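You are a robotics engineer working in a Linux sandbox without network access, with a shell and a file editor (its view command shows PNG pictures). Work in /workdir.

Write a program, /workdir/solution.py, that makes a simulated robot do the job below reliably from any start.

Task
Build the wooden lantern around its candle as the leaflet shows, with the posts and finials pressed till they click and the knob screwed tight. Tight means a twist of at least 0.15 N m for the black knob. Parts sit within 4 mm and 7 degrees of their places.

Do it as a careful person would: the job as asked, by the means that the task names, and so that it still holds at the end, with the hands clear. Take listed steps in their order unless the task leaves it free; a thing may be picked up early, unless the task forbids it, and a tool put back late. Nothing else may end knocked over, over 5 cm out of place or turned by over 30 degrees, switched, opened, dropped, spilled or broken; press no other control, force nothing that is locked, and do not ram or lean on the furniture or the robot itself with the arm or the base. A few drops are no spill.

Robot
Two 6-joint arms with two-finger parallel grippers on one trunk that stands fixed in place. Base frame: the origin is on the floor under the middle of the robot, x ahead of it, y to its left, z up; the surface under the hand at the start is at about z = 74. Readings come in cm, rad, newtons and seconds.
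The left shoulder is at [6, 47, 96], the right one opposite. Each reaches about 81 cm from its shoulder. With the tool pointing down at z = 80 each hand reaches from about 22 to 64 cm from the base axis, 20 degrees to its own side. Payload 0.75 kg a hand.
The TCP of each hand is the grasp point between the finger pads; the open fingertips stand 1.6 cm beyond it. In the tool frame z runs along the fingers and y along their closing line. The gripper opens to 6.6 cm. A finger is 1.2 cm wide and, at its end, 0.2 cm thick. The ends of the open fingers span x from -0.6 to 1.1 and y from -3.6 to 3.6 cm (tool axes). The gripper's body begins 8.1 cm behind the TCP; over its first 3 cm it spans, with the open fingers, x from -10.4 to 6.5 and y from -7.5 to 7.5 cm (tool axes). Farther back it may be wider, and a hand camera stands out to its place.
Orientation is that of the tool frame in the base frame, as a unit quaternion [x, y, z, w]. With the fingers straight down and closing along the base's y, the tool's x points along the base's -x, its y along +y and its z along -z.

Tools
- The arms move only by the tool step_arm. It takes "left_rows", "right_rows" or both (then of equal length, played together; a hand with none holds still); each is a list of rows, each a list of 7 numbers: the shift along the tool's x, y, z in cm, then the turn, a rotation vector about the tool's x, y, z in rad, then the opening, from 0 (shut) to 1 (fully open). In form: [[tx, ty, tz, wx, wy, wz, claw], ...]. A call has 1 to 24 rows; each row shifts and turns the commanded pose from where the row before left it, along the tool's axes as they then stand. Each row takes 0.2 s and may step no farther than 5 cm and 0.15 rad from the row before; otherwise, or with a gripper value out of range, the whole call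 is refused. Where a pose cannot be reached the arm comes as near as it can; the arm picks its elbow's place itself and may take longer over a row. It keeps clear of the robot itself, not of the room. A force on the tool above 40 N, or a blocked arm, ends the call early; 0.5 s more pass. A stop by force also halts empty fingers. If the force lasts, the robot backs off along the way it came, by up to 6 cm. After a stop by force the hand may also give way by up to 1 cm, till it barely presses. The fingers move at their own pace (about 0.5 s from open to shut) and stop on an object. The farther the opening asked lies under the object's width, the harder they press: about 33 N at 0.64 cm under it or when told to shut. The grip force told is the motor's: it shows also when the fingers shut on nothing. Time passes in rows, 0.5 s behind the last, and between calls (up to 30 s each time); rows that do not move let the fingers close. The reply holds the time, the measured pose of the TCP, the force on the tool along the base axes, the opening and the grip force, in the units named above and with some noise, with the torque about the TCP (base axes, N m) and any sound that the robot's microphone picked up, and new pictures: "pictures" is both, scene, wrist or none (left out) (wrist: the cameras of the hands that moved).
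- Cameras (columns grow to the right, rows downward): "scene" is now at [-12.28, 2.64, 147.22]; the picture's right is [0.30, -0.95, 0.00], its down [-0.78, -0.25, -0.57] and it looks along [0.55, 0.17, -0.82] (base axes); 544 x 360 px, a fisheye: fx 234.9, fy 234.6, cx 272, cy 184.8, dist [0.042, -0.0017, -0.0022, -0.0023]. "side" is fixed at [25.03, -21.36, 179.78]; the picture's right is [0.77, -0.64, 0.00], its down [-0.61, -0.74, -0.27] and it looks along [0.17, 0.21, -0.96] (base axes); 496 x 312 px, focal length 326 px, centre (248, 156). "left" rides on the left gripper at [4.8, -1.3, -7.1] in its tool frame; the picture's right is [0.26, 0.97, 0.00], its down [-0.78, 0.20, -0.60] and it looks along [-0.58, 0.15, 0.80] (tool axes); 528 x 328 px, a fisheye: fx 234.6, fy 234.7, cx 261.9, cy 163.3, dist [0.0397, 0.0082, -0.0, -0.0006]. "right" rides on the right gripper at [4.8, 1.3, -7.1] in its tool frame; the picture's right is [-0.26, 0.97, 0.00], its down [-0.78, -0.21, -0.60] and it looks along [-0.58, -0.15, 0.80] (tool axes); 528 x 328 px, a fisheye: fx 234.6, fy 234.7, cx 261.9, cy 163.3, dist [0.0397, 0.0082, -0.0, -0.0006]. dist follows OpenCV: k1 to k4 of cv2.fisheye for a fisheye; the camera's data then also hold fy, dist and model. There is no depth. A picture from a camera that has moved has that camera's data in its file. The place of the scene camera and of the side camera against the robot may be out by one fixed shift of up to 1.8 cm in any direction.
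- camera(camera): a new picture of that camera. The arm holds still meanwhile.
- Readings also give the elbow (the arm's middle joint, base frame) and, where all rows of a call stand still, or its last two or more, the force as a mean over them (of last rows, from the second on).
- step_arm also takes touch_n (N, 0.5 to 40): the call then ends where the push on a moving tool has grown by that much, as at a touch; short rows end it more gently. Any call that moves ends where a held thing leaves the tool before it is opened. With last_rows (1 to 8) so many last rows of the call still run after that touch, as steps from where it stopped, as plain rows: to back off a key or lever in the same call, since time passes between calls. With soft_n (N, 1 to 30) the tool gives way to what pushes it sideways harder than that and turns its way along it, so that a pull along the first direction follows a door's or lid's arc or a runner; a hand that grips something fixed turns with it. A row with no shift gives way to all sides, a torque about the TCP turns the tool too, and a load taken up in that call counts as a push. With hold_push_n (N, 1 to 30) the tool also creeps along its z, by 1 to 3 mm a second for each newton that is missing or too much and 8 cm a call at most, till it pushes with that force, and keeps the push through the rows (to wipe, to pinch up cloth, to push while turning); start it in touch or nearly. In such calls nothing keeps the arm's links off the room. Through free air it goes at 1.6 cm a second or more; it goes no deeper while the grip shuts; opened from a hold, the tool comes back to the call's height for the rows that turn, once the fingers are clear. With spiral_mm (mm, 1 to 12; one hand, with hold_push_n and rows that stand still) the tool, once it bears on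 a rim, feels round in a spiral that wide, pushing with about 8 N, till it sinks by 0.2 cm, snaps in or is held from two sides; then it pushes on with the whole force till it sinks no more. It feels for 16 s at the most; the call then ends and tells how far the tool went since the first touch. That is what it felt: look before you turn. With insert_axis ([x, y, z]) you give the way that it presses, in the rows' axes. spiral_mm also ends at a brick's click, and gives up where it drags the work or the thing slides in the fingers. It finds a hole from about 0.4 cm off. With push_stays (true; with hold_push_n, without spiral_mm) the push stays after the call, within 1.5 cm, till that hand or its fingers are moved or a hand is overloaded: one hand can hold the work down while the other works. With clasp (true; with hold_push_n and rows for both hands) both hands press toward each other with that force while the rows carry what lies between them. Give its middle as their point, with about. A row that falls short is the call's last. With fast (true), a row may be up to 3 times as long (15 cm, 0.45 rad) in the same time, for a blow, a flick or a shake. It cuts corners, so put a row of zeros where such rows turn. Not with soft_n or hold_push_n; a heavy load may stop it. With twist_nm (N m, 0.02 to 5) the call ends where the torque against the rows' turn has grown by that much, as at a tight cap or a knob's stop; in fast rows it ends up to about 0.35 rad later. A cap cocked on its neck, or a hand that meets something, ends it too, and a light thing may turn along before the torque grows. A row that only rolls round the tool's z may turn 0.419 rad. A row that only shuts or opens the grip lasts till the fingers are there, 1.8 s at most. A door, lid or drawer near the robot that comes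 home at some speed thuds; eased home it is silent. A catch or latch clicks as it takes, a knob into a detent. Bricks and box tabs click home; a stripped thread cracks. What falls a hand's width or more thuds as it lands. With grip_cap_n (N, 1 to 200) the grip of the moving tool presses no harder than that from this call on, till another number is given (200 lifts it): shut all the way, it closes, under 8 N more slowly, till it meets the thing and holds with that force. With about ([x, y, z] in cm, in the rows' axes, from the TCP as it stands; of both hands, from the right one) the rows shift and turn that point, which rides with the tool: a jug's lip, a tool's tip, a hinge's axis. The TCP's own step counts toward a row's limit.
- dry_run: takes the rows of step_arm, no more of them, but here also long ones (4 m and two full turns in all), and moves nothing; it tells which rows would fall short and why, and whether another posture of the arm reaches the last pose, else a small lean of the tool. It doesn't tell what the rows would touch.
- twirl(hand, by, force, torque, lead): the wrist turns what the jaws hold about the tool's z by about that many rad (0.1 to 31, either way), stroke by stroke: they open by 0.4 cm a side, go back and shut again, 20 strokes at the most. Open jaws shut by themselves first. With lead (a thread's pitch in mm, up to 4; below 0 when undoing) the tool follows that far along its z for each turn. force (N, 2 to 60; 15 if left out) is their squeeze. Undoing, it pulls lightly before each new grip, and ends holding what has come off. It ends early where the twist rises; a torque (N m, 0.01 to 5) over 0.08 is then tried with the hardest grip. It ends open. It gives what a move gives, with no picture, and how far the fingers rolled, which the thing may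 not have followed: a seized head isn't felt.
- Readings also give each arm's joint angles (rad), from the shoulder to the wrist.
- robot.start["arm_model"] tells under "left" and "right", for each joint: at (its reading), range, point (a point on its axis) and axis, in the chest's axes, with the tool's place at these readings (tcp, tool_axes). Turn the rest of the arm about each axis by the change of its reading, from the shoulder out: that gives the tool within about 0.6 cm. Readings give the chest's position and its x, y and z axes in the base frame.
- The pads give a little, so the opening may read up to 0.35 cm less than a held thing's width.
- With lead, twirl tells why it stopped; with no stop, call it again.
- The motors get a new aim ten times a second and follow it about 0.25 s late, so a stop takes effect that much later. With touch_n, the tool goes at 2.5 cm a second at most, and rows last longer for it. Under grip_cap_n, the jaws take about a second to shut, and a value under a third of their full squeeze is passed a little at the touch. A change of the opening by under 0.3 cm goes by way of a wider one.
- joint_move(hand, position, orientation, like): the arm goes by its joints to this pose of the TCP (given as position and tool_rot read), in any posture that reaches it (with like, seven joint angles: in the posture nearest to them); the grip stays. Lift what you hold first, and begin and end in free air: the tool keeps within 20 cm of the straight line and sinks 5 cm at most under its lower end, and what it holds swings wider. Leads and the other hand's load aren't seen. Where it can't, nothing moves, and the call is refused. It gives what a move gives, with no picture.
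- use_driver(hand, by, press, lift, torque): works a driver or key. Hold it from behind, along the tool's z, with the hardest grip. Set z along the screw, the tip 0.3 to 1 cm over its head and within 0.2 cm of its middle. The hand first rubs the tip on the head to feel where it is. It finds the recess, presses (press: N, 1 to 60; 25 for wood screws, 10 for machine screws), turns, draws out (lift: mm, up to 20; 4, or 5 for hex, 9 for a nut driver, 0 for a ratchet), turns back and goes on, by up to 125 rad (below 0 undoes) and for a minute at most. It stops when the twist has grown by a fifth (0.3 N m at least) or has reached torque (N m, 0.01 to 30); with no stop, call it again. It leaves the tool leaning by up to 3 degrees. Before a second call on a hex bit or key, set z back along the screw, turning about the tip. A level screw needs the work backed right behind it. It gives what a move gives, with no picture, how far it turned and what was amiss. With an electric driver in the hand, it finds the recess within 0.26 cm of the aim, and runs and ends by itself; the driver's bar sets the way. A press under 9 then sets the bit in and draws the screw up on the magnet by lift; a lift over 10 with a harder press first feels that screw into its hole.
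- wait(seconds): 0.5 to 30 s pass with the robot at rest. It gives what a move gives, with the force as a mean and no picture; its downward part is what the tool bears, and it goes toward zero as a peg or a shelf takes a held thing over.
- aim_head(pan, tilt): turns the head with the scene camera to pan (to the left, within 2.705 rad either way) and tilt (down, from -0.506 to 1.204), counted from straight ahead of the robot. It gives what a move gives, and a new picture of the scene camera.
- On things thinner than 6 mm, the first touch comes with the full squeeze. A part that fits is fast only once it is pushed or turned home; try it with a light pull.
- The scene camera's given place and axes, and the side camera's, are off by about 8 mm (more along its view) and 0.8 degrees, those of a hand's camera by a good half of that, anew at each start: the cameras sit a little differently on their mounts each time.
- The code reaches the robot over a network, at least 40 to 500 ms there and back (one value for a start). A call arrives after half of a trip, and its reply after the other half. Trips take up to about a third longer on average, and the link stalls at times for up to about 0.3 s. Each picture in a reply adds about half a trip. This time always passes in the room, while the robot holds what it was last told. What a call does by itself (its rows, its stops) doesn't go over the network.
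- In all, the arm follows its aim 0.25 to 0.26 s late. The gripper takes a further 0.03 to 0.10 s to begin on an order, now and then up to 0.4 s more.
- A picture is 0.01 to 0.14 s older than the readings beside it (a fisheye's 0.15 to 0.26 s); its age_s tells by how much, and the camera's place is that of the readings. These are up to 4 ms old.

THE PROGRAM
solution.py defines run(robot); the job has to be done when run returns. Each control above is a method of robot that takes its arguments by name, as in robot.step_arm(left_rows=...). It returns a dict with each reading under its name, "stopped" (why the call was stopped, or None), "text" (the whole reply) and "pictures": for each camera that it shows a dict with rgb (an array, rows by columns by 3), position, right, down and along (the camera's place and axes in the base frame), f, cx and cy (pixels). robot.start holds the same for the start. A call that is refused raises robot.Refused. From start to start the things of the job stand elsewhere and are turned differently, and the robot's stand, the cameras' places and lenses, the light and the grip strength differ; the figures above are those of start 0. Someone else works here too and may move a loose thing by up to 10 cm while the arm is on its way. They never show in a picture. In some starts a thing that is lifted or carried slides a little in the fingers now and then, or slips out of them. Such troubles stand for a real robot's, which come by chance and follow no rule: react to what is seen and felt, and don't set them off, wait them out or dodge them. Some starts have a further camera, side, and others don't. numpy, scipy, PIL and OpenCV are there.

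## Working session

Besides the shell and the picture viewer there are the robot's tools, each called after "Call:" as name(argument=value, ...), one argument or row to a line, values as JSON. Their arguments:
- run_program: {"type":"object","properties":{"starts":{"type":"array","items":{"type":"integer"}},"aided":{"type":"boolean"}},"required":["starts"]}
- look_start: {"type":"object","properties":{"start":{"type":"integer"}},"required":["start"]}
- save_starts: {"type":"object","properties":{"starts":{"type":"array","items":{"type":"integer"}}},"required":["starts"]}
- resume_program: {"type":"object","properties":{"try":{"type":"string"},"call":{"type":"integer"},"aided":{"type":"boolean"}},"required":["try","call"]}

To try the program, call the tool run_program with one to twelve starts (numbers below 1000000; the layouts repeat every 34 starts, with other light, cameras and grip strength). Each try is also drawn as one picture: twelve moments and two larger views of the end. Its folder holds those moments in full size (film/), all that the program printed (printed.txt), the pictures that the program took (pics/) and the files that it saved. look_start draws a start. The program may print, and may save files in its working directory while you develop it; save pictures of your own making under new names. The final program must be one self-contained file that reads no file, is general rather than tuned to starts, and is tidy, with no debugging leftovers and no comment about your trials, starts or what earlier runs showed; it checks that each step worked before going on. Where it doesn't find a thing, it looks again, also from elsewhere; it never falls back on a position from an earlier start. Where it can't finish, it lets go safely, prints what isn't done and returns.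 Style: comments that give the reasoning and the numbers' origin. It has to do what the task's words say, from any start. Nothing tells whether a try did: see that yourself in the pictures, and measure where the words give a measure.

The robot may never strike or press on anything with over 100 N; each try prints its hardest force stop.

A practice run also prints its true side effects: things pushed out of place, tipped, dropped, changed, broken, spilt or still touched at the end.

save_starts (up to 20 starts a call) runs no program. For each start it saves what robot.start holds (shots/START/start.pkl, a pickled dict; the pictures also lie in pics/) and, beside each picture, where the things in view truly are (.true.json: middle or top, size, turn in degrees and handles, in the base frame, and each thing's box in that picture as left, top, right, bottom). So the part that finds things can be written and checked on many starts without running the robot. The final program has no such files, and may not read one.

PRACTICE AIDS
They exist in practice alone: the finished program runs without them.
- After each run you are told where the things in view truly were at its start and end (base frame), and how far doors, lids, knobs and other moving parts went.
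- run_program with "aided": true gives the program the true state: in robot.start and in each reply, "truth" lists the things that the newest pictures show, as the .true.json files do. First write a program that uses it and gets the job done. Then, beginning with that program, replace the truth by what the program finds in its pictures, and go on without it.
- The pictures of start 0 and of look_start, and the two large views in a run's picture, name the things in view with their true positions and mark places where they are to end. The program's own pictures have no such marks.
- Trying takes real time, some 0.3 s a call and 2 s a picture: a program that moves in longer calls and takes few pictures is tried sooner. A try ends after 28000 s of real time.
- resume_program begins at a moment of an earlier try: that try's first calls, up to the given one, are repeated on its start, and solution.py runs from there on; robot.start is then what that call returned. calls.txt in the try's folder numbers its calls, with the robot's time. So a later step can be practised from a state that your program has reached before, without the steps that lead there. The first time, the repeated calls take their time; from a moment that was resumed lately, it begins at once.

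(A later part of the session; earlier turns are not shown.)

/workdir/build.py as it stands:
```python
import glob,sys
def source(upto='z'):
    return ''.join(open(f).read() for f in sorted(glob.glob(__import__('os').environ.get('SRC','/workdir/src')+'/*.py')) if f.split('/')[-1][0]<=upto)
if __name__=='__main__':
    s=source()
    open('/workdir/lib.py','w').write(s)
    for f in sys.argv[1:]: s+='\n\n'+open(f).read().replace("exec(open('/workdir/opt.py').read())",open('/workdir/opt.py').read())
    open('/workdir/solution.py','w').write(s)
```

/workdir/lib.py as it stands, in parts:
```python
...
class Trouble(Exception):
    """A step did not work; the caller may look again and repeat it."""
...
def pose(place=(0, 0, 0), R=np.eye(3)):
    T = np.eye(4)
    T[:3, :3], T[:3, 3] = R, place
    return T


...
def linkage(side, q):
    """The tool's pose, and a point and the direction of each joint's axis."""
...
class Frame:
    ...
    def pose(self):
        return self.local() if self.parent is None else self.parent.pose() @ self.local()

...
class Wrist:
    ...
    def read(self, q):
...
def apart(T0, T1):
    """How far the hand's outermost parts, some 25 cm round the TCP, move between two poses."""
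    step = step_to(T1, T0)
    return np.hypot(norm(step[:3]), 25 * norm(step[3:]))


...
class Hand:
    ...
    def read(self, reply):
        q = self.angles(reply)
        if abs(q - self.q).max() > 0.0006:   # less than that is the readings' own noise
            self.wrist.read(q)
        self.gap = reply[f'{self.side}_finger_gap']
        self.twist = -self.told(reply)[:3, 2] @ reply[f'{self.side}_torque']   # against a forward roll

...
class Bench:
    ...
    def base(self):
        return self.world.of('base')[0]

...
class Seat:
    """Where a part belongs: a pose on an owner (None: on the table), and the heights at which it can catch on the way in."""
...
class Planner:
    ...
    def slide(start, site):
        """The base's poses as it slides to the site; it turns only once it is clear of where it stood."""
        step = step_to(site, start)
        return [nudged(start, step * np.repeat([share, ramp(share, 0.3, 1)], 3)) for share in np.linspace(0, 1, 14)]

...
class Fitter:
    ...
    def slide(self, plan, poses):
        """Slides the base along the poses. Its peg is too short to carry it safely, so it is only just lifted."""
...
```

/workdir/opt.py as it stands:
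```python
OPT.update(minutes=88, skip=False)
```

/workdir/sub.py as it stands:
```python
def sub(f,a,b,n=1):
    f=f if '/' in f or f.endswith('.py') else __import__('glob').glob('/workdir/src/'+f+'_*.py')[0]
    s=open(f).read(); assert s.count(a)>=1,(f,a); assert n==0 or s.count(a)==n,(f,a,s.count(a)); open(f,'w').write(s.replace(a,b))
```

```bash
cd /workdir; python - <<'E'
from sub import sub
sub('a','import collections\n','')
sub('a','''"""Builds the wooden lantern with two soft arms and their hand cameras.

Lengths''','''"""Builds the wooden lantern with two soft arms and their hand cameras.

The fits are far tighter than the arms' readings are true. So the outlines of all parts are matched
to each picture, and one filter estimates the parts' poses together with the errors of arms and
cameras. The base is first slid to where both hands reach it. Then, in the leaflet's order, one hand
brings each part while the other one watches; clicks are listened for and the knob's twist is read.

Lengths''')
sub('e','T, points, _ = linkage(self.hand.side, q)\n        forearm','points = linkage(self.hand.side, q)[1]\n        forearm')
sub('i','''        for _ in range(3):
            if apart(base.pose(), self.site) < 2:
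                return
            way = self.planner.slide(base.pose(), self.site)
            plan = self.planner.plan(base, Seat('base', None, self.site), via=[(0, T) for T in way[2:-2]])
            self.fitter.slide(plan, way[:1 + np.argmin([apart(T, plan.goal) for T in way])])
        raise Trouble('the base does not come along')
''','''        for slides in itertools.count():
            if apart(base.pose(), self.site) < 2:
                return
            if slides == 3:
                raise Trouble('the base does not come along')
            way = self.planner.slide(base.pose(), self.site)
            plan = self.planner.plan(base, Seat('base', None, self.site), via=[(0, T) for T in way[2:-2]])
            self.fitter.slide(plan, way[:1 + np.argmin([apart(T, plan.goal) for T in way])])
''')
E
python build.py; python /tmp/unused.py; python -c "import solution"; cat fake.py | head -60; export OMP_NUM_THREADS=1 OPENBLAS_NUM_THREADS=1; time timeout 500 python fake.py 0 | tail -5
```

```text
local under 749 {'frame'}
148
# kinematic dry run of the job logic on recorded layouts (no vision, no physics)
import build,sys,time,pickle,os,glob,traceback,types
src=build.source()+'\n'+open('harness.py').read().replace("exec(open('/workdir/opt.py').read())","")
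exec(compile(src,'lib_fake','exec')); open('lib_fake','w').write(src)
class Fake:
    class Refused(Exception): pass
    def __init__(s):
        s.start=pickle.load(open('/workdir/shots/0/start.pkl','rb')); s.t=0
        s.q={h:np.array(s.start[h+'_joint angles'])[READINGS]*SIGNS[h] for h in HANDS}; s.g={h:6.6 for h in HANDS}; s.rows=0
    def reply(s):
        r=dict(stopped=None,text='heard: snap',time=s.t,pictures={})
        for h in HANDS:
            r[h+'_joint angles']=np.insert(s.q[h]*SIGNS[h],2,0); r[h+'_finger_gap']=s.g[h]; r[h+'_ft_force']=[0,0,0]; r[h+'_torque']=[0,0,.3*(s.g[h]<3)]
            T=linkage(h,s.q[h])[0]; r[h+'_position']=T[:3,3]; r[h+'_tool_rot']=Rotation.from_matrix(T[:3,:3]).as_quat()
        return r
    def camera(s,**k): return s.reply()
    def joint_move(s,**k): return s.reply()
    def wait(s,**k): return s.reply()
    def twirl(s,**k): s.g[k['hand']]=4; h=k['hand']; s.q[h]=joints_for(h,shifted(linkage(h,s.q[h])[0],-.3*UP)); return {**s.reply(),'text':'twist'}
    def step_arm(s,**k):
        for h in HANDS:
            for row in k.get(h+'_rows',[]):
                assert norm(row[:3])<=5 and norm(row[3:6])<=.15,row
                T=linkage(h,s.q[h])[0]@pose(row[:3],turn(row[3:6])); s.q[h]=joints_for(h,T); s.g[h]=row[6]*6.6 or GRIPS[OPT['focus'].kind][2]; s.t+=.2
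        s.t+=.7; return s.reply()
Hand.SAG=Hand.SAG*0; Hand.PLAY=Hand.PLAY*0; Hand.STIFFNESS=Hand.STIFFNESS*1e5
class AnySight(dict):
    def __missing__(s,k): return types.SimpleNamespace(share=1.,worth=np.ones(30),count=30)
def nolook(b,h,*a,**k): NPIC[0]+=1; return types.SimpleNamespace(sights=AnySight(),T=h.camera.pose(),shows=lambda t:(1.,50.))
Bench.look=nolook; Finder.tumbled=lambda *a: False
def layout(n):
    return pickle.load(open(f'/workdir/layouts/{n}.pkl','rb'))
def fake(n,verbose=False,patch=None):
    os.chdir('/tmp'); LOGF[:]=[open(f'/tmp/fake{n}.txt','w')]; PX[:]=[Proxy(Fake())]; B[:]=[]; B.append(Builder(PX[0])); b=B[0]; things,front=layout(n); made=[]; NPIC[0]=0
    for kind,T,par in things: made.append(b.world.add(kind,T,np.zeros(6),None if par is None else made[par]))
    b.bench.finder.front=front; b.todo.pop(0); t0=time.process_time()
    for h in b.bench.hands.values(): b.bench.park(h)
    if os.environ.get('OPT'): exec(open('/workdir/opt.py').read(),globals()); OPT['patch'](b,n+34); b.todo.remove('survey')
    try: b.build(); res='ok' if not b.todo else 'NOT DONE '+b.todo[0]
    except Exception as e: res='FAILED %s %r'%(b.todo[:1],e); log(traceback.format_exc()); verbose and traceback.print_exc()
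    txt=open(f'/tmp/fake{n}.txt').read().split('\n'); P=[l.split() for l in txt if ' plan ' in l]
    print(n,res,'site',None if b.site is None else b.site[:2,3],'t %.0f cpu %.0f pics %d'%(PX[0].t,time.process_time()-t0,NPIC[0]),'moves',len(P),'hard:',' '.join('%s:%s:%s'%(p[3][:3],p[p.index('cost')-1][0],p[p.index('cost')+1]) for p in P if float(p[p.index('cost')+1])>2.5),flush=True)
def checkpoint(*a): pass
Pk=lambda f:types.SimpleNamespace(dump=lambda b:None)
if __name__=='__main__':
    for n in sys.argv[1:]: fake(int(n),len(sys.argv)==2)
The lantern is built.
0 ok site [30.  2.] t 1302 cpu 34 pics 230 moves 23 hard: kno:l:5.4 bea:l:5.6 fin:r:3.8
real	0m34.842s
user	0m34.535s
sys	0m0.171s
```

```bash
cd /workdir; python build.py; cp solution.py keep/solution_028.py; cp -r src keep/src_run028; grep -c "" solution.py; grep -n "open(\|pickle\|harness" solution.py | grep -v "hand.open\|def open"
```

```text
2617
```

Call:
run_program(
  starts=[140,141,163,164,114,115,116,117,118,119,120,121],
)

```text
start 140: the program ran to its end; ended at 1731 s after 978 calls; force stops 0; side effects: none; picture: runs/028_start140/film.png
truly, at the start (base frame, cm): lantern base middle [57.9, -11.3, 75.3], turned -50.0 degrees; candle dish middle [65.7, -48.1, 75.2], turned -21.0 degrees; battery candle middle [57.2, -56.2, 78.4], turned 81.0 degrees; cross panel middle [49.4, 22.1, 80.9], turned -91.0 degrees; cross panel middle [54.6, 22.0, 80.9], turned -91.0 degrees; cross panel middle [59.8, 21.9, 80.9], turned -91.0 degrees; cross panel middle [65.0, 21.8, 80.9], turned -91.0 degrees; roof plate middle [64.0, -32.8, 79.6], turned 28.0 degrees; large roof block middle [42.4, -5.3, 74.6], turned 110.0 degrees; medium roof block middle [40.5, -60.7,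 74.6], turned -5.0 degrees; small roof block middle [43.7, -13.1, 74.6], turned 39.0 degrees; white bead middle [40.2, 28.3, 75.4], turned 34.0 degrees; corner post middle [49.2, 9.1, 82.0], turned -91.0 degrees; corner post middle [54.4, 9.0, 82.0], turned -91.0 degrees; corner post middle [59.6, 8.9, 82.0], turned -91.0 degrees; corner post middle [64.8, 8.8, 82.0], turned -91.0 degrees
truly, at the end (base frame, cm): lantern base middle [41.2, -8.9, 75.3], turned -23.0 degrees; candle dish middle [41.2, -8.9, 76.7], turned 20.0 degrees; battery candle middle [41.3, -8.9, 81.2], turned -155.0 degrees; cross panel middle [45.8, -10.9, 82.4], turned -113.0 degrees; cross panel middle [39.2, -13.5, 82.4], turned -23.0 degrees; cross panel middle [43.2, -4.4, 82.4], turned -23.0 degrees; cross panel middle [36.6, -7.0, 82.4], turned -113.0 degrees; roof plate middle [41.3, -8.9, 92.9], turned 67.0 degrees; large roof block middle [41.2, -8.9, 91.1], turned -23.0 degrees; medium roof block middle [41.2, -8.9, 92.3], turned -23.0 degrees; small roof block middle [41.2, -8.9, 93.5], turned -113.0 degrees; white bead middle [41.2, -8.9, 95.0], turned 113.0 degrees; corner post middle [43.8, -15.5, 82.3], turned -112.0 degrees; corner post middle [47.8, -6.3, 82.3], turned -113.0 degrees; corner post middle [34.6, -11.6, 82.3], turned -113.0 degrees; corner post middle [38.6, -2.3, 82.3], turned 157.0 degrees
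The lantern is built.

start 141: the program ran to its end; ended at 1763 s after 967 calls; force stops 0; side effects: none; picture: runs/028_start141/film.png
truly, at the start (base frame, cm): lantern base middle [54.9, 1.0, 75.3], turned 11.0 degrees; candle dish middle [48.5, -35.4, 75.2], turned 93.0 degrees; battery candle middle [56.8, -34.5, 78.9], turned -153.0 degrees; cross panel middle [38.5, 36.9, 80.9], turned -93.0 degrees; cross panel middle [43.7, 36.6, 80.9], turned -93.0 degrees; cross panel middle [48.9, 36.3, 80.9], turned -93.0 degrees; cross panel middle [54.1, 36.0, 80.9], turned -93.0 degrees; roof plate middle [52.8, -19.4, 79.6], turned -178.0 degrees; large roof block middle [28.9, -4.3, 74.6], turned 148.0 degrees; medium roof block middle [41.7, -3.4, 74.6], turned -158.0 degrees; small roof block middle [33.5, -38.8, 75.1], turned 25.0 degrees; white bead middle [31.6, 42.6, 75.4], turned -122.0 degrees; corner post middle [37.8, 23.9, 82.0], turned -93.0 degrees; corner post middle [43.0, 23.6, 82.0], turned -93.0 degrees; corner post middle [48.2, 23.3, 82.0], turned -93.0 degrees; corner post middle [53.4, 23.0, 82.0], turned -93.0 degrees
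truly, at the end (base frame, cm): lantern base middle [31.1, 4.4, 75.3], turned -15.0 degrees; candle dish middle [31.2, 4.4, 76.7], turned 96.0 degrees; battery candle middle [31.2, 4.4, 81.2], turned -83.0 degrees; cross panel middle [29.8, -0.5, 82.4], turned 165.0 degrees; cross panel middle [35.9, 3.1, 82.4], turned 75.0 degrees; cross panel middle [32.5, 9.2, 82.4], turned -15.0 degrees; cross panel middle [26.3, 5.8, 82.4], turned 74.0 degrees; roof plate middle [31.1, 4.4, 92.9], turned -106.0 degrees; large roof block middle [31.1, 4.4, 91.1], turned -107.0 degrees; medium roof block middle [31.1, 4.4, 92.3], turned -109.0 degrees; small roof block middle [31.1, 4.4, 93.5], turned -21.0 degrees; white bead middle [31.1, 4.4, 95.0], turned 61.0 degrees; corner post middle [34.6, -1.8, 82.3], turned -105.0 degrees; corner post middle [25.0, 0.9, 82.3], turned 164.0 degrees; corner post middle [37.3, 7.9, 82.3], turned -105.0 degrees; corner post middle [27.6, 10.5, 82.3], turned -15.0 degrees
The lantern is built.

start 163: the program ran to its end; ended at 1747 s after 909 calls; force stops 1, the hardest at 62 N; side effects: none; picture: runs/028_start163/film.png
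truly, at the start (base frame, cm): lantern base middle [46.9, 7.8, 75.3], turned -176.0 degrees; candle dish middle [50.5, -28.9, 75.2], turned 38.0 degrees; battery candle middle [44.9, -43.9, 78.4], turned -94.0 degrees; cross panel middle [44.2, 40.0, 80.9], turned -80.0 degrees; cross panel middle [49.3, 40.9, 80.9], turned -80.0 degrees; cross panel middle [54.5, 41.9, 80.9], turned -80.0 degrees; cross panel middle [59.6, 42.8, 80.9], turned -80.0 degrees; roof plate middle [54.2, -15.3, 79.6], turned 6.0 degrees; large roof block middle [33.1, -3.6, 74.6], turned 63.0 degrees; medium roof block middle [43.0, -17.7, 75.1], turned 68.0 degrees; small roof block middle [30.2, -26.9, 74.6], turned 170.0 degrees; white bead middle [63.9, 36.6, 75.4], turned 102.0 degrees; corner post middle [46.5, 27.2, 82.0], turned -80.0 degrees; corner post middle [51.6, 28.1, 82.0], turned -80.0 degrees; corner post middle [56.8, 29.1, 82.0], turned -80.0 degrees; corner post middle [61.9, 30.0, 82.0], turned -80.0 degrees
truly, at the end (base frame, cm): lantern base middle [36.6, 7.5, 75.3], turned 157.0 degrees; candle dish middle [36.6, 7.5, 76.7], turned -166.0 degrees; battery candle middle [36.6, 7.5, 81.2], turned 87.0 degrees; cross panel middle [41.2, 5.5, 82.4], turned 67.0 degrees; cross panel middle [34.7, 2.9, 82.4], turned 157.0 degrees; cross panel middle [38.6, 12.1, 82.4], turned 157.0 degrees; cross panel middle [32.0, 9.4, 82.4], turned -113.0 degrees; roof plate middle [40.7, 25.6, 79.5], turned 76.0 degrees; large roof block middle [40.7, 25.6, 77.7], turned -105.0 degrees; medium roof block middle [40.8, 25.6, 78.9], turned 75.0 degrees; small roof block middle [40.8, 25.6, 80.1], turned 166.0 degrees; white bead middle [40.8, 25.6, 81.6], turned 145.0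 degrees; corner post middle [39.3, 1.0, 82.3], turned -113.0 degrees; corner post middle [43.2, 10.2, 82.3], turned -113.0 degrees; corner post middle [30.1, 4.9, 82.3], turned -113.0 degrees; corner post middle [34.0, 14.1, 82.3], turned -113.0 degrees
Trouble: the knob does not go in
Trouble: the left arm was stopped: stopped in row 6 (left hand): the force on the tool passed its limit at 62 N (the readings are from after the stop); the commanded pose is now the measured one
Trouble: the knob is not where it was
Trouble: the knob is not to be found
Trouble: the knob is not to be found
Trouble: the knob is not to be found
Trouble: the knob is not to be found
Trouble: the knob is not to be found
Not done: knob, finial, finial, finial, finial

start 164: the program ran to its end; ended at 1759 s after 1008 calls; force stops 0; side effects: none; picture: runs/028_start164/film.png
truly, at the start (base frame, cm): lantern base middle [63.2, 12.8, 75.3], turned -95.0 degrees; candle dish middle [55.5, -39.2, 74.7], turned 31.0 degrees; battery candle middle [59.8, -29.2, 78.9], turned 46.0 degrees; cross panel middle [50.3, 46.5, 80.9], turned -95.0 degrees; cross panel middle [55.5, 46.0, 80.9], turned -95.0 degrees; cross panel middle [60.6, 45.5, 80.9], turned -95.0 degrees; cross panel middle [65.8, 45.0, 80.9], turned -95.0 degrees; roof plate middle [56.4, -8.0, 79.6], turned -21.0 degrees; large roof block middle [47.9, -11.2, 75.1], turned -90.0 degrees; medium roof block middle [44.3, -19.7, 75.1], turned 34.0 degrees; small roof block middle [48.9, -30.2, 75.1], turned -144.0 degrees; white bead middle [41.6, 46.0, 75.4], turned -173.0 degrees; corner post middle [49.1, 33.5, 82.0], turned -95.0 degrees; corner post middle [54.3, 33.0, 82.0], turned -95.0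 degrees; corner post middle [59.4, 32.6, 82.0], turned -95.0 degrees; corner post middle [64.6, 32.1, 82.0], turned -95.0 degrees
truly, at the end (base frame, cm): lantern base middle [40.6, 9.1, 75.3], turned -106.0 degrees; candle dish middle [40.6, 9.1, 76.7], turned -21.0 degrees; battery candle middle [40.6, 9.0, 81.2], turned 5.0 degrees; cross panel middle [45.3, 7.7, 82.4], turned 74.0 degrees; cross panel middle [39.2, 4.2, 82.4], turned 164.0 degrees; cross panel middle [42.0, 13.8, 82.4], turned 164.0 degrees; cross panel middle [35.7, 10.5, 82.4], turned 74.0 degrees; roof plate middle [40.6, 9.2, 92.9], turned -16.0 degrees; large roof block middle [40.6, 9.2, 91.1], turned -106.0 degrees; medium roof block middle [40.6, 9.2, 92.3], turned -16.0 degrees; small roof block middle [40.6, 9.1, 93.5], turned -17.0 degrees; white bead middle [40.5, 9.2, 95.0], turned -12.0 degrees; corner post middle [44.0, 2.9, 82.3], turned -106.0 degrees; corner post middle [46.7, 12.5, 82.3], turned -106.0 degrees; corner post middle [34.4, 5.6, 82.3], turned -106.0 degrees; corner post middle [37.1, 15.3, 82.3], turned -106.0 degrees
The lantern is built.

start 114: the program ran to its end; ended at 1001 s after 386 calls; force stops 0; side effects: none; picture: runs/028_start114/film.png
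truly, at the start (base frame, cm): lantern base middle [52.0, 10.4, 75.3], turned -169.0 degrees; candle dish middle [57.2, -7.5, 74.7], turned 97.0 degrees; battery candle middle [49.2, -31.3, 78.9], turned 0.0 degrees; cross panel middle [46.7, 43.1, 80.9], turned -90.0 degrees; cross panel middle [51.9, 43.1, 80.9], turned -90.0 degrees; cross panel middle [57.1, 43.2, 80.9], turned -90.0 degrees; cross panel middle [62.3, 43.2, 80.9], turned -90.0 degrees; roof plate middle [61.3, -23.5, 79.5], turned 180.0 degrees; large roof block middle [34.1, 1.8, 74.6], turned 166.0 degrees; medium roof block middle [35.8, -6.2, 74.6], turned -80.0 degrees; small roof block middle [30.0, -25.9, 74.6], turned -29.0 degrees; white bead middle [40.3, 11.5, 74.9], turned -135.0 degrees; corner post middle [46.8, 30.1, 82.0], turned -90.0 degrees; corner post middle [52.0, 30.1, 82.0], turned -90.0 degrees; corner post middle [57.2, 30.2, 82.0], turned -90.0 degrees; corner post middle [62.4, 30.2, 82.0], turned -90.0 degrees
truly, at the end (base frame, cm): lantern base middle [35.6, 6.8, 75.3], turned 174.0 degrees; candle dish middle [35.5, 6.7, 76.7], turned 120.0 degrees; battery candle middle [47.0, -23.4, 76.7], turned 166.0 degrees; cross panel middle [46.7, 43.1, 80.9], turned -90.0 degrees; cross panel middle [51.9, 43.1, 80.9], turned -90.0 degrees; cross panel middle [57.1, 43.2, 80.9], turned -90.0 degrees; cross panel middle [62.3, 43.2, 80.9], turned -90.0 degrees; roof plate middle [61.4, -23.5, 79.5], turned 179.0 degrees; large roof block middle [43.0, -19.5, 75.1], turned 154.0 degrees; medium roof block middle [35.8, -6.2, 74.6], turned -80.0 degrees; small roof block middle [30.0, -25.9, 74.6], turned -29.0 degrees; white bead middle [31.6, 19.0, 74.9], turned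 -17.0 degrees; corner post middle [46.8, 30.1, 82.0], turned -90.0 degrees; corner post middle [52.0, 30.1, 82.0], turned -90.0 degrees; corner post middle [57.2, 30.2, 82.0], turned -90.0 degrees; corner post middle [62.4, 30.2, 82.0], turned -90.0 degrees
Trouble: the right arm was stopped: stopped in row 8 (right hand): the held thing left the tool; the commanded pose is now the measured one
Trouble: the right arm was stopped: stopped in row 9 (right hand): the held thing left the tool; the commanded pose is now the measured one
Trouble: the candle is not where it was
Trouble: the candle is not to be found
Trouble: the candle is not to be found
Trouble: the candle is not to be found
Trouble: the candle is not to be found
Trouble: the candle is not to be found
Not done: candle, post, post, post, post, panel, panel, panel, panel, roof, large block, medium block, small block, bead, knob, finial, finial, finial, finial

start 115: the program ran to its end; ended at 1989 s after 999 calls; force stops 0; side effects: none; picture: runs/028_start115/film.png
truly, at the start (base frame, cm): lantern base middle [51.0, -1.7, 75.3], turned -89.0 degrees; candle dish middle [54.3, -39.0, 75.2], turned -6.0 degrees; battery candle middle [37.8, -15.4, 78.4], turned 125.0 degrees; cross panel middle [39.0, 29.5, 80.9], turned -90.0 degrees; cross panel middle [44.2, 29.5, 80.9], turned -90.0 degrees; cross panel middle [49.4, 29.5, 80.9], turned -90.0 degrees; cross panel middle [54.6, 29.5, 80.9], turned -90.0 degrees; roof plate middle [41.4, -30.0, 79.6], turned 16.0 degrees; large roof block middle [37.9, -26.2, 75.1], turned -90.0 degrees; medium roof block middle [62.4, -55.5, 74.6], turned -25.0 degrees; small roof block middle [37.6, -3.0, 74.6], turned 104.0 degrees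; white bead middle [31.9, 3.1, 74.9], turned -78.0 degrees; corner post middle [39.0, 16.5, 82.0], turned -90.0 degrees; corner post middle [44.2, 16.5, 82.0], turned -90.0 degrees; corner post middle [49.4, 16.5, 82.0], turned -90.0 degrees; corner post middle [54.6, 16.5, 82.0], turned -90.0 degrees
truly, at the end (base frame, cm): lantern base middle [30.5, 0.0, 75.3], turned -89.0 degrees; candle dish middle [30.5, 0.0, 76.7], turned -174.0 degrees; battery candle middle [30.6, 0.0, 81.2], turned -22.0 degrees; cross panel middle [30.6, -5.1, 82.4], turned -179.0 degrees; cross panel middle [35.5, 0.0, 82.4], turned 91.0 degrees; cross panel middle [25.5, -0.1, 82.4], turned -89.0 degrees; cross panel middle [30.4, 4.9, 82.4], turned 1.0 degrees; roof plate middle [30.5, 0.0, 92.9], turned -179.0 degrees; large roof block middle [30.5, 0.0, 91.1], turned 91.0 degrees; medium roof block middle [30.5, 0.0, 92.3], turned 91.0 degrees; small roof block middle [30.5, 0.0, 93.5], turned 90.0 degrees; white bead middle [30.5, 0.0, 95.0], turned 102.0 degrees; corner post middle [35.5, -5.0, 82.3], turned -179.0 degrees; corner post middle [25.5, -5.1, 82.3], turned -179.0 degrees; corner post middle [35.4, 5.0, 82.3], turned 91.0 degrees; corner post middle [25.4, 4.9, 82.3], turned -179.0 degrees
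Trouble: the dish is not where it was
The lantern is built.

start 116: the program ran to its end; ended at 1727 s after 939 calls; force stops 0; side effects: none; picture: runs/028_start116/film.png
truly, at the start (base frame, cm): lantern base middle [54.7, -1.0, 75.3], turned -96.0 degrees; candle dish middle [40.3, -50.0, 74.7], turned 19.0 degrees; battery candle middle [38.9, -28.7, 78.9], turned 154.0 degrees; cross panel middle [41.5, 32.8, 80.9], turned -87.0 degrees; cross panel middle [46.7, 33.0, 80.9], turned -87.0 degrees; cross panel middle [51.9, 33.3, 80.9], turned -87.0 degrees; cross panel middle [57.1, 33.6, 80.9], turned -87.0 degrees; roof plate middle [55.1, -25.0, 79.6], turned -81.0 degrees; large roof block middle [62.3, -50.3, 74.6], turned 101.0 degrees; medium roof block middle [41.2, -9.5, 74.6], turned 114.0 degrees; small roof block middle [32.4, -25.2, 75.1], turned 163.0 degrees; white bead middle [26.3, 24.7, 74.9], turned -131.0 degrees; corner post middle [42.2, 19.8, 82.0], turned -87.0 degrees; corner post middle [47.4, 20.1, 82.0], turned -87.0 degrees; corner post middle [52.5, 20.3, 82.0], turned -87.0 degrees; corner post middle [57.7, 20.6, 82.0], turned -87.0 degrees
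truly, at the end (base frame, cm): lantern base middle [30.6, 2.3, 75.3], turned -108.0 degrees; candle dish middle [30.6, 2.3, 76.7], turned -57.0 degrees; battery candle middle [30.6, 2.4, 81.2], turned 37.0 degrees; cross panel middle [29.1, -2.5, 82.4], turned 162.0 degrees; cross panel middle [35.4, 0.8, 82.4], turned 73.0 degrees; cross panel middle [25.8, 3.8, 82.4], turned -108.0 degrees; cross panel middle [32.1, 7.1, 82.4], turned -18.0 degrees; roof plate middle [30.6, 2.3, 92.9], turned -18.0 degrees; large roof block middle [30.6, 2.4, 91.1], turned 162.0 degrees; medium roof block middle [30.6, 2.3, 92.3], turned 71.0 degrees; small roof block middle [30.6, 2.3, 93.5], turned 71.0 degrees; white bead middle [30.6, 2.3, 95.0], turned -35.0 degrees; corner post middle [33.8, -4.0, 82.3], turned 162.0 degrees; corner post middle [24.3, -0.9, 82.3], turned 162.0 degrees; corner post middle [36.9, 5.5, 82.3], turned 162.0 degrees; corner post middle [27.4, 8.6, 82.3], turned 162.0 degrees
Trouble: the dish is not where it was
The lantern is built.

start 117: the program ran to its end; ended at 2092 s after 1097 calls; force stops 0; side effects: none; picture: runs/028_start117/film.png
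truly, at the start (base frame, cm): lantern base middle [56.4, -7.3, 75.3], turned 88.0 degrees; candle dish middle [45.1, -56.6, 74.7], turned 137.0 degrees; battery candle middle [77.6, -48.1, 78.4], turned -73.0 degrees; cross panel middle [45.9, 28.9, 80.9], turned -98.0 degrees; cross panel middle [51.1, 28.2, 80.9], turned -98.0 degrees; cross panel middle [56.2, 27.5, 80.9], turned -98.0 degrees; cross panel middle [61.4, 26.8, 80.9], turned -98.0 degrees; roof plate middle [47.9, -35.8, 79.2], turned -174.0 degrees; large roof block middle [38.3, -0.2, 74.6], turned -150.0 degrees; medium roof block middle [35.6, -47.3, 75.1], turned -84.0 degrees; small roof block middle [57.3, -40.9, 75.1], turned -40.0 degrees; white bead middle [37.2, 33.9, 75.4], turned -92.0 degrees; corner post middle [44.1, 16.0, 82.0], turned -98.0 degrees; corner post middle [49.3, 15.3, 82.0], turned -98.0 degrees; corner post middle [54.4, 14.6, 82.0], turned -98.0 degrees; corner post middle [59.6, 13.9, 82.0], turned -98.0 degrees
truly, at the end (base frame, cm): lantern base middle [35.9, 1.5, 75.3], turned 78.0 degrees; candle dish middle [36.0, 1.5, 76.7], turned -92.0 degrees; battery candle middle [36.0, 1.5, 81.2], turned -65.0 degrees; cross panel middle [34.9, -3.4, 82.4], turned 168.0 degrees; cross panel middle [40.8, 0.4, 82.4], turned 78.0 degrees; cross panel middle [31.0, 2.6, 82.4], turned -103.0 degrees; cross panel middle [37.1, 6.4, 82.4], turned -12.0 degrees; roof plate middle [35.9, 1.5, 92.9], turned -12.0 degrees; large roof block middle [35.9, 1.5, 91.1], turned -12.0 degrees; medium roof block middle [35.9, 1.5, 92.3], turned 168.0 degrees; small roof block middle [35.9, 1.5, 93.5], turned -12.0 degrees; white bead middle [35.9, 1.5, 95.0], turned 77.0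 degrees; corner post middle [39.7, -4.4, 82.3], turned 167.0 degrees; corner post middle [30.0, -2.3, 82.3], turned 167.0 degrees; corner post middle [41.9, 5.3, 82.3], turned -103.0 degrees; corner post middle [32.1, 7.5, 82.3], turned -102.0 degrees
The lantern is built.

start 118: the program ran to its end; ended at 1669 s after 930 calls; force stops 0; side effects: none; picture: runs/028_start118/film.png
truly, at the start (base frame, cm): lantern base middle [40.4, 4.0, 75.3], turned 93.0 degrees; candle dish middle [55.8, -44.2, 74.7], turned 144.0 degrees; battery candle middle [33.3, -40.9, 78.4], turned -80.0 degrees; cross panel middle [44.0, 39.5, 80.9], turned -90.0 degrees; cross panel middle [49.2, 39.5, 80.9], turned -90.0 degrees; cross panel middle [54.4, 39.5, 80.9], turned -90.0 degrees; cross panel middle [59.6, 39.5, 80.9], turned -90.0 degrees; roof plate middle [53.6, -15.9, 79.6], turned -147.0 degrees; large roof block middle [61.9, 5.9, 74.6], turned 48.0 degrees; medium roof block middle [40.3, -31.8, 75.1], turned 89.0 degrees; small roof block middle [46.0, -34.2, 75.1], turned -173.0 degrees; white bead middle [31.2, 39.1, 74.9], turned 104.0 degrees; corner post middle [44.0, 26.5, 82.0], turned -90.0 degrees; corner post middle [49.2, 26.5, 82.0], turned -90.0 degrees; corner post middle [54.4, 26.5, 82.0], turned -90.0 degrees; corner post middle [59.6, 26.5, 82.0], turned -90.0 degrees
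truly, at the end (base frame, cm): lantern base middle [35.6, 5.0, 75.3], turned 74.0 degrees; candle dish middle [35.6, 5.0, 76.7], turned 72.0 degrees; battery candle middle [35.6, 5.0, 81.2], turned -149.0 degrees; cross panel middle [40.5, 3.5, 82.4], turned 73.0 degrees; cross panel middle [34.2, 0.2, 82.4], turned -16.0 degrees; cross panel middle [37.0, 9.8, 82.4], turned -17.0 degrees; cross panel middle [30.9, 6.4, 82.4], turned -106.0 degrees; roof plate middle [35.7, 5.0, 92.9], turned -107.0 degrees; large roof block middle [35.7, 5.0, 91.1], turned -17.0 degrees; medium roof block middle [35.6, 5.1, 92.3], turned -107.0 degrees; small roof block middle [35.7, 5.1, 93.5], turned -17.0 degrees; white bead middle [35.7, 5.1, 95.0], turned -167.0 degrees; corner post middle [39.0, -1.2, 82.3], turned -106.0 degrees; corner post middle [41.8, 8.4, 82.3], turned 74.0 degrees; corner post middle [29.4, 1.6, 82.3], turned -16.0 degrees; corner post middle [32.2, 11.2, 82.3], turned 164.0 degrees
The lantern is built.

start 119: the program ran to its end; ended at 2045 s after 1551 calls; force stops 1, the hardest at 42 N; side effects: none; picture: runs/028_start119/film.png
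truly, at the start (base frame, cm): lantern base middle [59.4, 6.7, 75.3], turned -109.0 degrees; candle dish middle [64.4, -44.8, 74.7], turned -165.0 degrees; battery candle middle [35.5, -22.0, 78.9], turned 66.0 degrees; cross panel middle [44.0, 39.5, 80.9], turned -90.0 degrees; cross panel middle [49.2, 39.5, 80.9], turned -90.0 degrees; cross panel middle [54.4, 39.5, 80.9], turned -90.0 degrees; cross panel middle [59.6, 39.5, 80.9], turned -90.0 degrees; roof plate middle [37.8, 2.2, 77.9], turned 141.0 degrees; large roof block middle [42.9, -16.2, 75.1], turned -90.0 degrees; medium roof block middle [48.0, -29.9, 75.1], turned 50.0 degrees; small roof block middle [29.6, -10.7, 74.6], turned -16.0 degrees; white bead middle [38.0, 15.2, 74.9], turned 170.0 degrees; corner post middle [44.0, 26.5, 82.0], turned -90.0 degrees; corner post middle [49.2, 26.5, 82.0], turned -90.0 degrees; corner post middle [54.4, 26.5, 82.0], turned -90.0 degrees; corner post middle [59.6, 26.5, 82.0], turned -90.0 degrees
truly, at the end (base frame, cm): lantern base middle [36.3, 4.3, 75.3], turned -99.0 degrees; candle dish middle [36.2, 4.3, 76.7], turned -118.0 degrees; battery candle middle [36.3, 4.3, 81.2], turned -62.0 degrees; cross panel middle [35.5, -0.6, 82.4], turned 170.0 degrees; cross panel middle [41.2, 3.4, 82.4], turned 81.0 degrees; cross panel middle [31.4, 5.1, 82.4], turned -99.0 degrees; cross panel middle [37.2, 9.2, 82.4], turned -9.0 degrees; roof plate middle [38.5, -52.8, 77.9], turned -29.0 degrees; large roof block middle [42.9, -16.2, 75.1], turned -90.0 degrees; medium roof block middle [48.0, -29.9, 75.1], turned 50.0 degrees; small roof block middle [29.6, -10.7, 74.6], turned -16.0 degrees; white bead middle [41.8, 53.5, 74.9], turned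 -10.0 degrees; corner post middle [40.4, -1.5, 82.3], turned 171.0 degrees; corner post middle [30.5, 0.2, 82.3], turned -10.0 degrees; corner post middle [42.1, 8.4, 82.3], turned -100.0 degrees; corner post middle [32.2, 10.0, 82.3], turned -100.0 degrees
Trouble: the roof does not go in
Trouble: the roof does not go in
Trouble: the roof does not go in
Trouble: the right arm was stopped: stopped in row 3 (right hand): the force on the tool passed its limit at 42 N (the readings are from after the stop); the commanded pose is now the measured one
Trouble: the roof does not go in
Trouble: the roof does not go in
Trouble: the roof does not go in
Not done: roof, large block, medium block, small block, bead, knob, finial, finial, finial, finial

start 120: the program ran to its end; ended at 1616 s after 904 calls; force stops 0; side effects: none; picture: runs/028_start120/film.png
truly, at the start (base frame, cm): lantern base middle [55.1, 1.5, 75.3], turned -9.0 degrees; candle dish middle [34.9, -12.0, 74.7], turned -59.0 degrees; battery candle middle [53.9, -40.4, 78.9], turned 32.0 degrees; cross panel middle [37.2, 35.2, 80.9], turned -85.0 degrees; cross panel middle [42.3, 35.6, 80.9], turned -85.0 degrees; cross panel middle [47.5, 36.0, 80.9], turned -85.0 degrees; cross panel middle [52.7, 36.5, 80.9], turned -85.0 degrees; roof plate middle [39.5, -51.2, 79.0], turned 174.0 degrees; large roof block middle [65.4, -31.6, 74.6], turned 14.0 degrees; medium roof block middle [47.5, -12.1, 74.6], turned -171.0 degrees; small roof block middle [51.2, -21.4, 75.1], turned 7.0 degrees; white bead middle [34.8, 21.0, 75.4], turned 93.0 degrees; corner post middle [38.3, 22.2, 82.0], turned -85.0 degrees; corner post middle [43.4, 22.7, 82.0], turned -85.0 degrees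; corner post middle [48.6, 23.1, 82.0], turned -85.0 degrees; corner post middle [53.8, 23.5, 82.0], turned -85.0 degrees
truly, at the end (base frame, cm): lantern base middle [30.6, 4.0, 75.3], turned -11.0 degrees; candle dish middle [30.6, 4.0, 76.7], turned 96.0 degrees; battery candle middle [30.6, 4.1, 81.2], turned 100.0 degrees; cross panel middle [29.6, -0.9, 82.4], turned 169.0 degrees; cross panel middle [35.5, 3.0, 82.4], turned 79.0 degrees; cross panel middle [25.7, 5.0, 82.4], turned 78.0 degrees; cross panel middle [31.6, 8.9, 82.4], turned 169.0 degrees; roof plate middle [30.6, 4.1, 92.9], turned -11.0 degrees; large roof block middle [30.6, 4.1, 91.1], turned 79.0 degrees; medium roof block middle [30.6, 4.1, 92.3], turned 169.0 degrees; small roof block middle [30.6, 4.1, 93.5], turned 169.0 degrees; white bead middle [30.6, 4.1, 95.0], turned -165.0 degrees; corner post middle [34.5, -1.8, 82.3], turned 168.0 degrees; corner post middle [24.7, 0.1, 82.3], turned -102.0 degrees; corner post middle [36.5, 8.0, 82.3], turned -12.0 degrees; corner post middle [26.7, 9.9, 82.3], turned -12.0 degrees
The lantern is built.

start 121: the program ran to its end; ended at 1714 s after 1042 calls; force stops 0; side effects: none; picture: runs/028_start121/film.png
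truly, at the start (base frame, cm): lantern base middle [55.3, -3.5, 75.3], turned 16.0 degrees; candle dish middle [51.3, -55.7, 74.7], turned 100.0 degrees; battery candle middle [74.2, -30.4, 78.4], turned 107.0 degrees; cross panel middle [45.4, 29.5, 80.9], turned -87.0 degrees; cross panel middle [50.6, 29.7, 80.9], turned -87.0 degrees; cross panel middle [55.7, 30.0, 80.9], turned -87.0 degrees; cross panel middle [60.9, 30.3, 80.9], turned -87.0 degrees; roof plate middle [50.5, -29.5, 79.4], turned 18.0 degrees; large roof block middle [34.9, -15.4, 74.6], turned 160.0 degrees; medium roof block middle [41.6, 1.3, 74.6], turned -48.0 degrees; small roof block middle [53.6, -46.3, 75.1], turned -179.0 degrees; white bead middle [52.1, 22.3, 75.4], turned 162.0 degrees; corner post middle [46.1, 16.5, 82.0], turned -87.0 degrees; corner post middle [51.3, 16.8, 82.0], turned -87.0 degrees; corner post middle [56.5, 17.0, 82.0], turned -87.0 degrees; corner post middle [61.6, 17.3, 82.0], turned -87.0 degrees
truly, at the end (base frame, cm): lantern base middle [35.6, -3.4, 75.3], turned -8.0 degrees; candle dish middle [35.7, -3.4, 76.7], turned 167.0 degrees; battery candle middle [35.7, -3.4, 81.2], turned 59.0 degrees; cross panel middle [34.9, -8.4, 82.4], turned 172.0 degrees; cross panel middle [40.5, -4.2, 82.4], turned 82.0 degrees; cross panel middle [30.7, -2.7, 82.4], turned -98.0 degrees; cross panel middle [36.4, 1.5, 82.4], turned -8.0 degrees; roof plate middle [35.6, -3.4, 92.9], turned -8.0 degrees; large roof block middle [35.6, -3.3, 91.1], turned 172.0 degrees; medium roof block middle [35.6, -3.4, 92.3], turned 81.0 degrees; small roof block middle [35.6, -3.4, 93.5], turned -9.0 degrees; white bead middle [35.6, -3.3, 95.0], turned 27.0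 degrees; corner post middle [39.8, -9.1, 82.3], turned 171.0 degrees; corner post middle [29.9, -7.6, 82.3], turned 171.0 degrees; corner post middle [41.3, 0.8, 82.3], turned -99.0 degrees; corner post middle [31.4, 2.3, 82.3], turned -99.0 degrees
The lantern is built.
```

View /workdir/runs/028_start163/film.png

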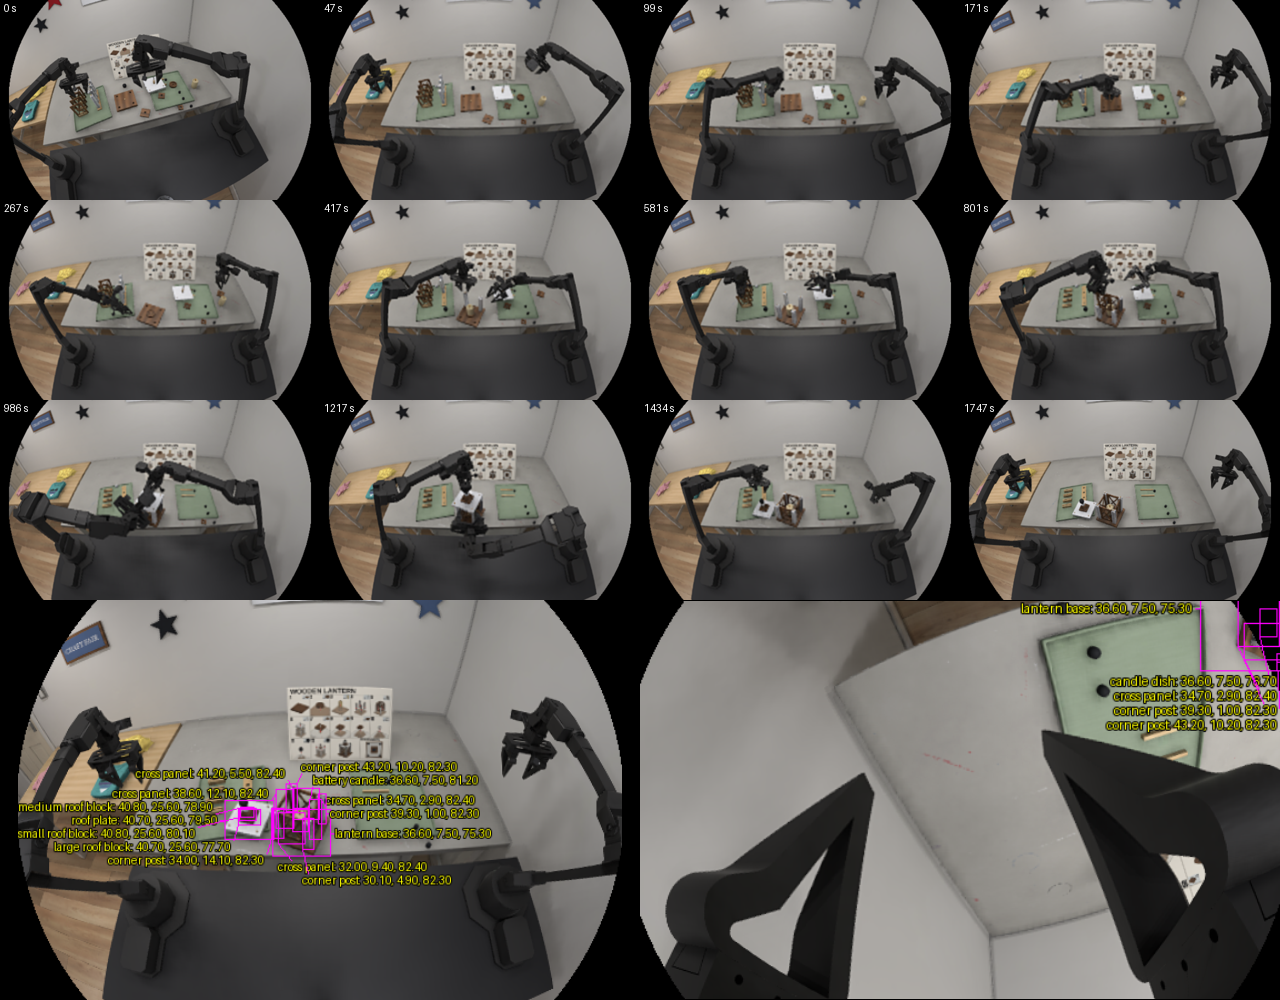

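View /workdir/runs/028_start114/film.png

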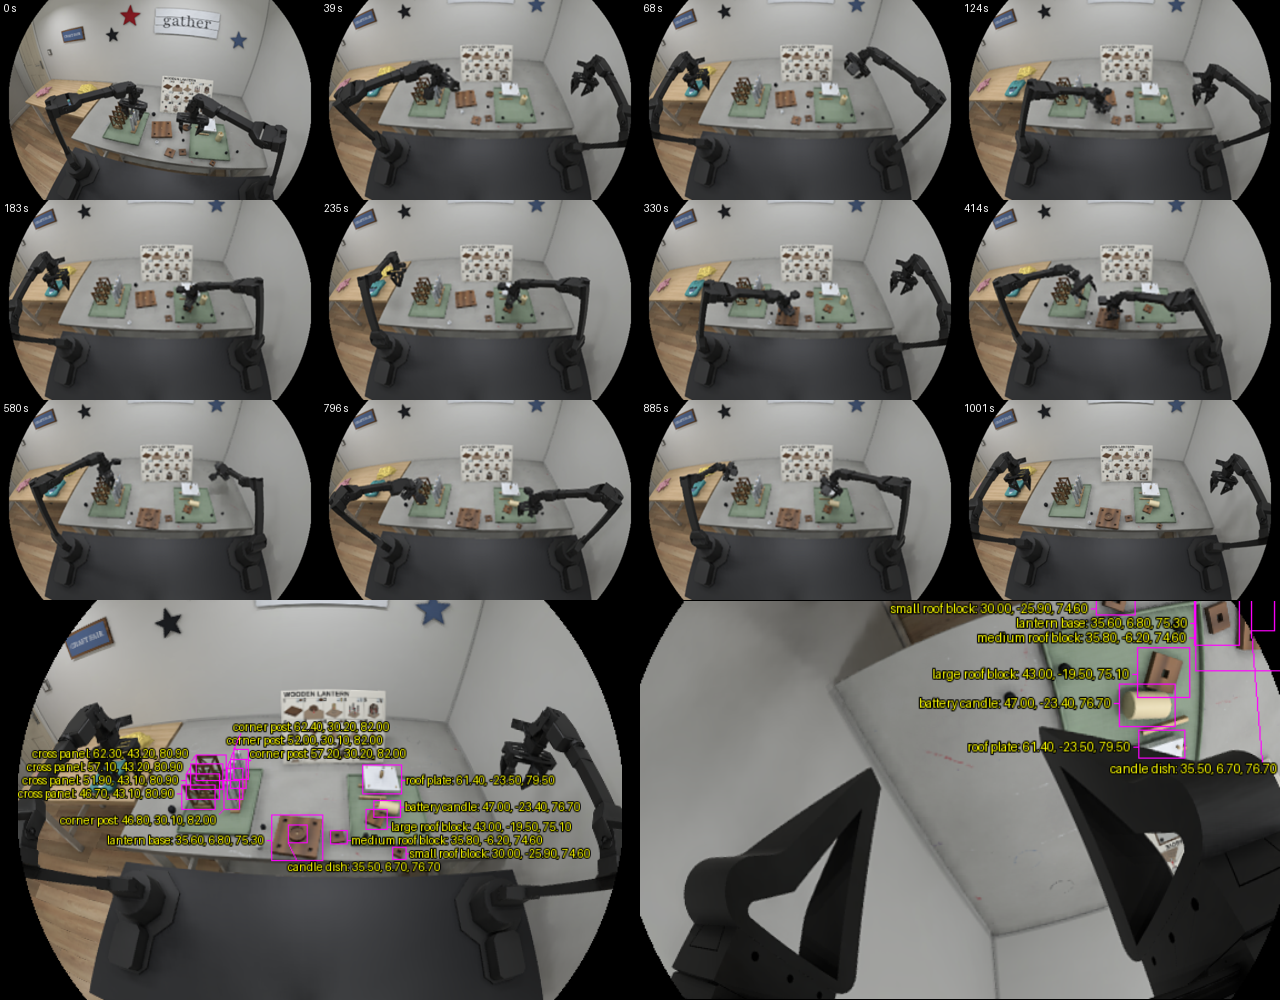

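View /workdir/runs/028_start119/film.png

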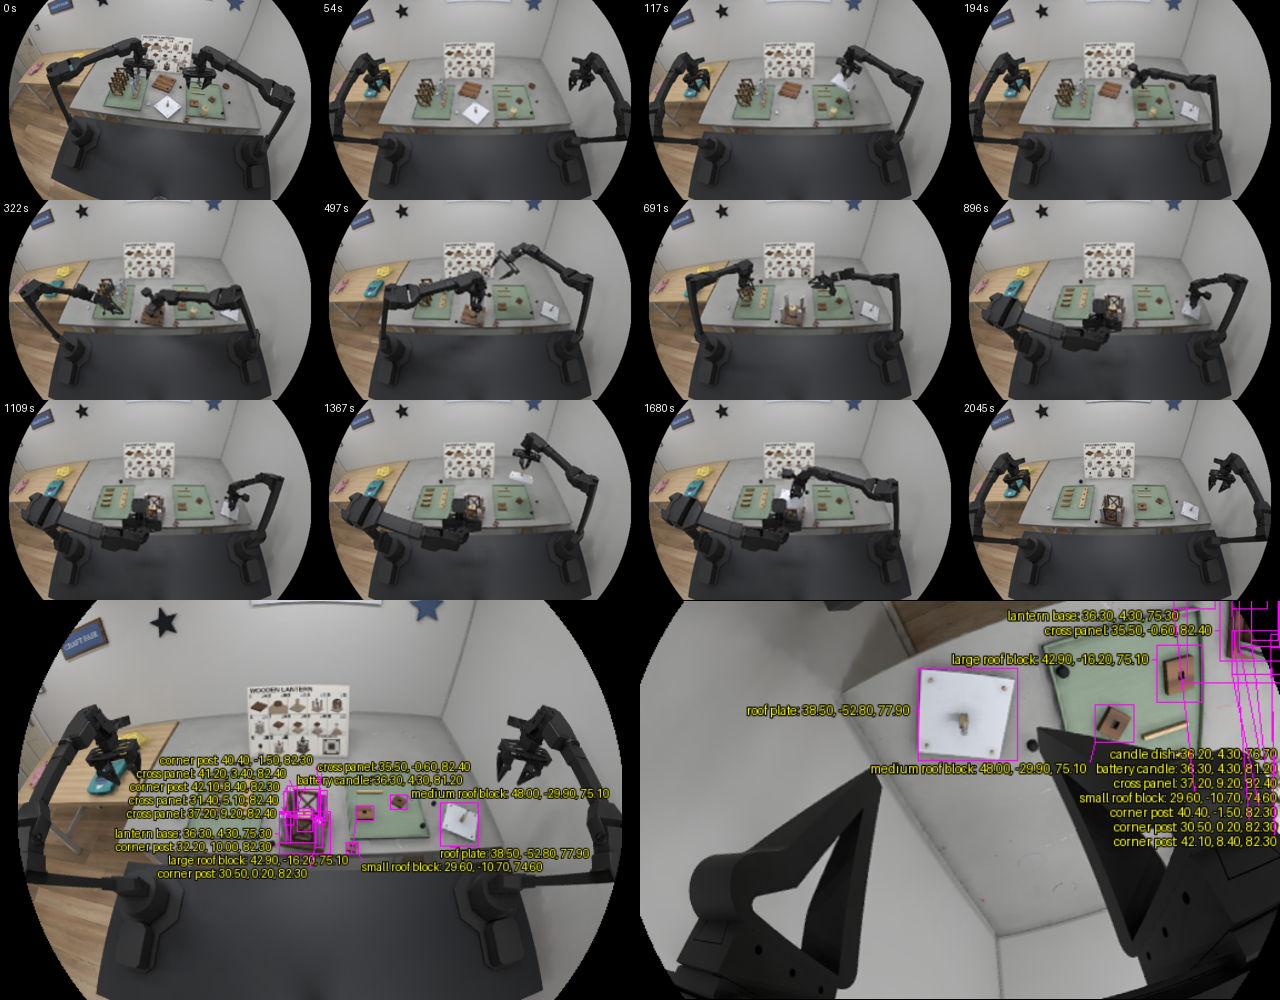

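```bash
cd /workdir; ls runs/028_start119 | head; ls runs/028_start119/pics | wc -l; ls runs/028_start119/pics | tail -5; head -5 runs/028_start119/calls.txt; tail -3 runs/028_start119/calls.txt; cat runs/028_start119/pics/$(ls runs/028_start119/pics | grep json | tail -1); df -h . | tail -1
```

```text
calls.txt
film
film.png
pics
printed.txt
solution.py
1612
984_right.png
996_right.json
996_right.png
998_right.json
998_right.png
1 0.8 s joint_move
2 1.6 s joint_move
3 5.7 s step_arm
4 10.3 s step_arm
5 11.6 s aim_head
1549 2038.8 s step_arm
1550 2044.3 s step_arm
1551 2045.1 s step_arm
{"position": [44.77, -44.11, 92.54], "right": [0.6576, -0.7432, 0.1234], "down": [-0.4626, -0.2689, 0.8449], "along": [-0.5947, -0.6126, -0.5206], "f": 234.6, "cx": 261.9, "cy": 163.3, "fy": 234.7, "dist": [0.0397, 0.0082, -0.0, -0.0006], "model": "fisheye", "age_s": 0.198}/dev/vda        252G   12G   70G  15% /
```

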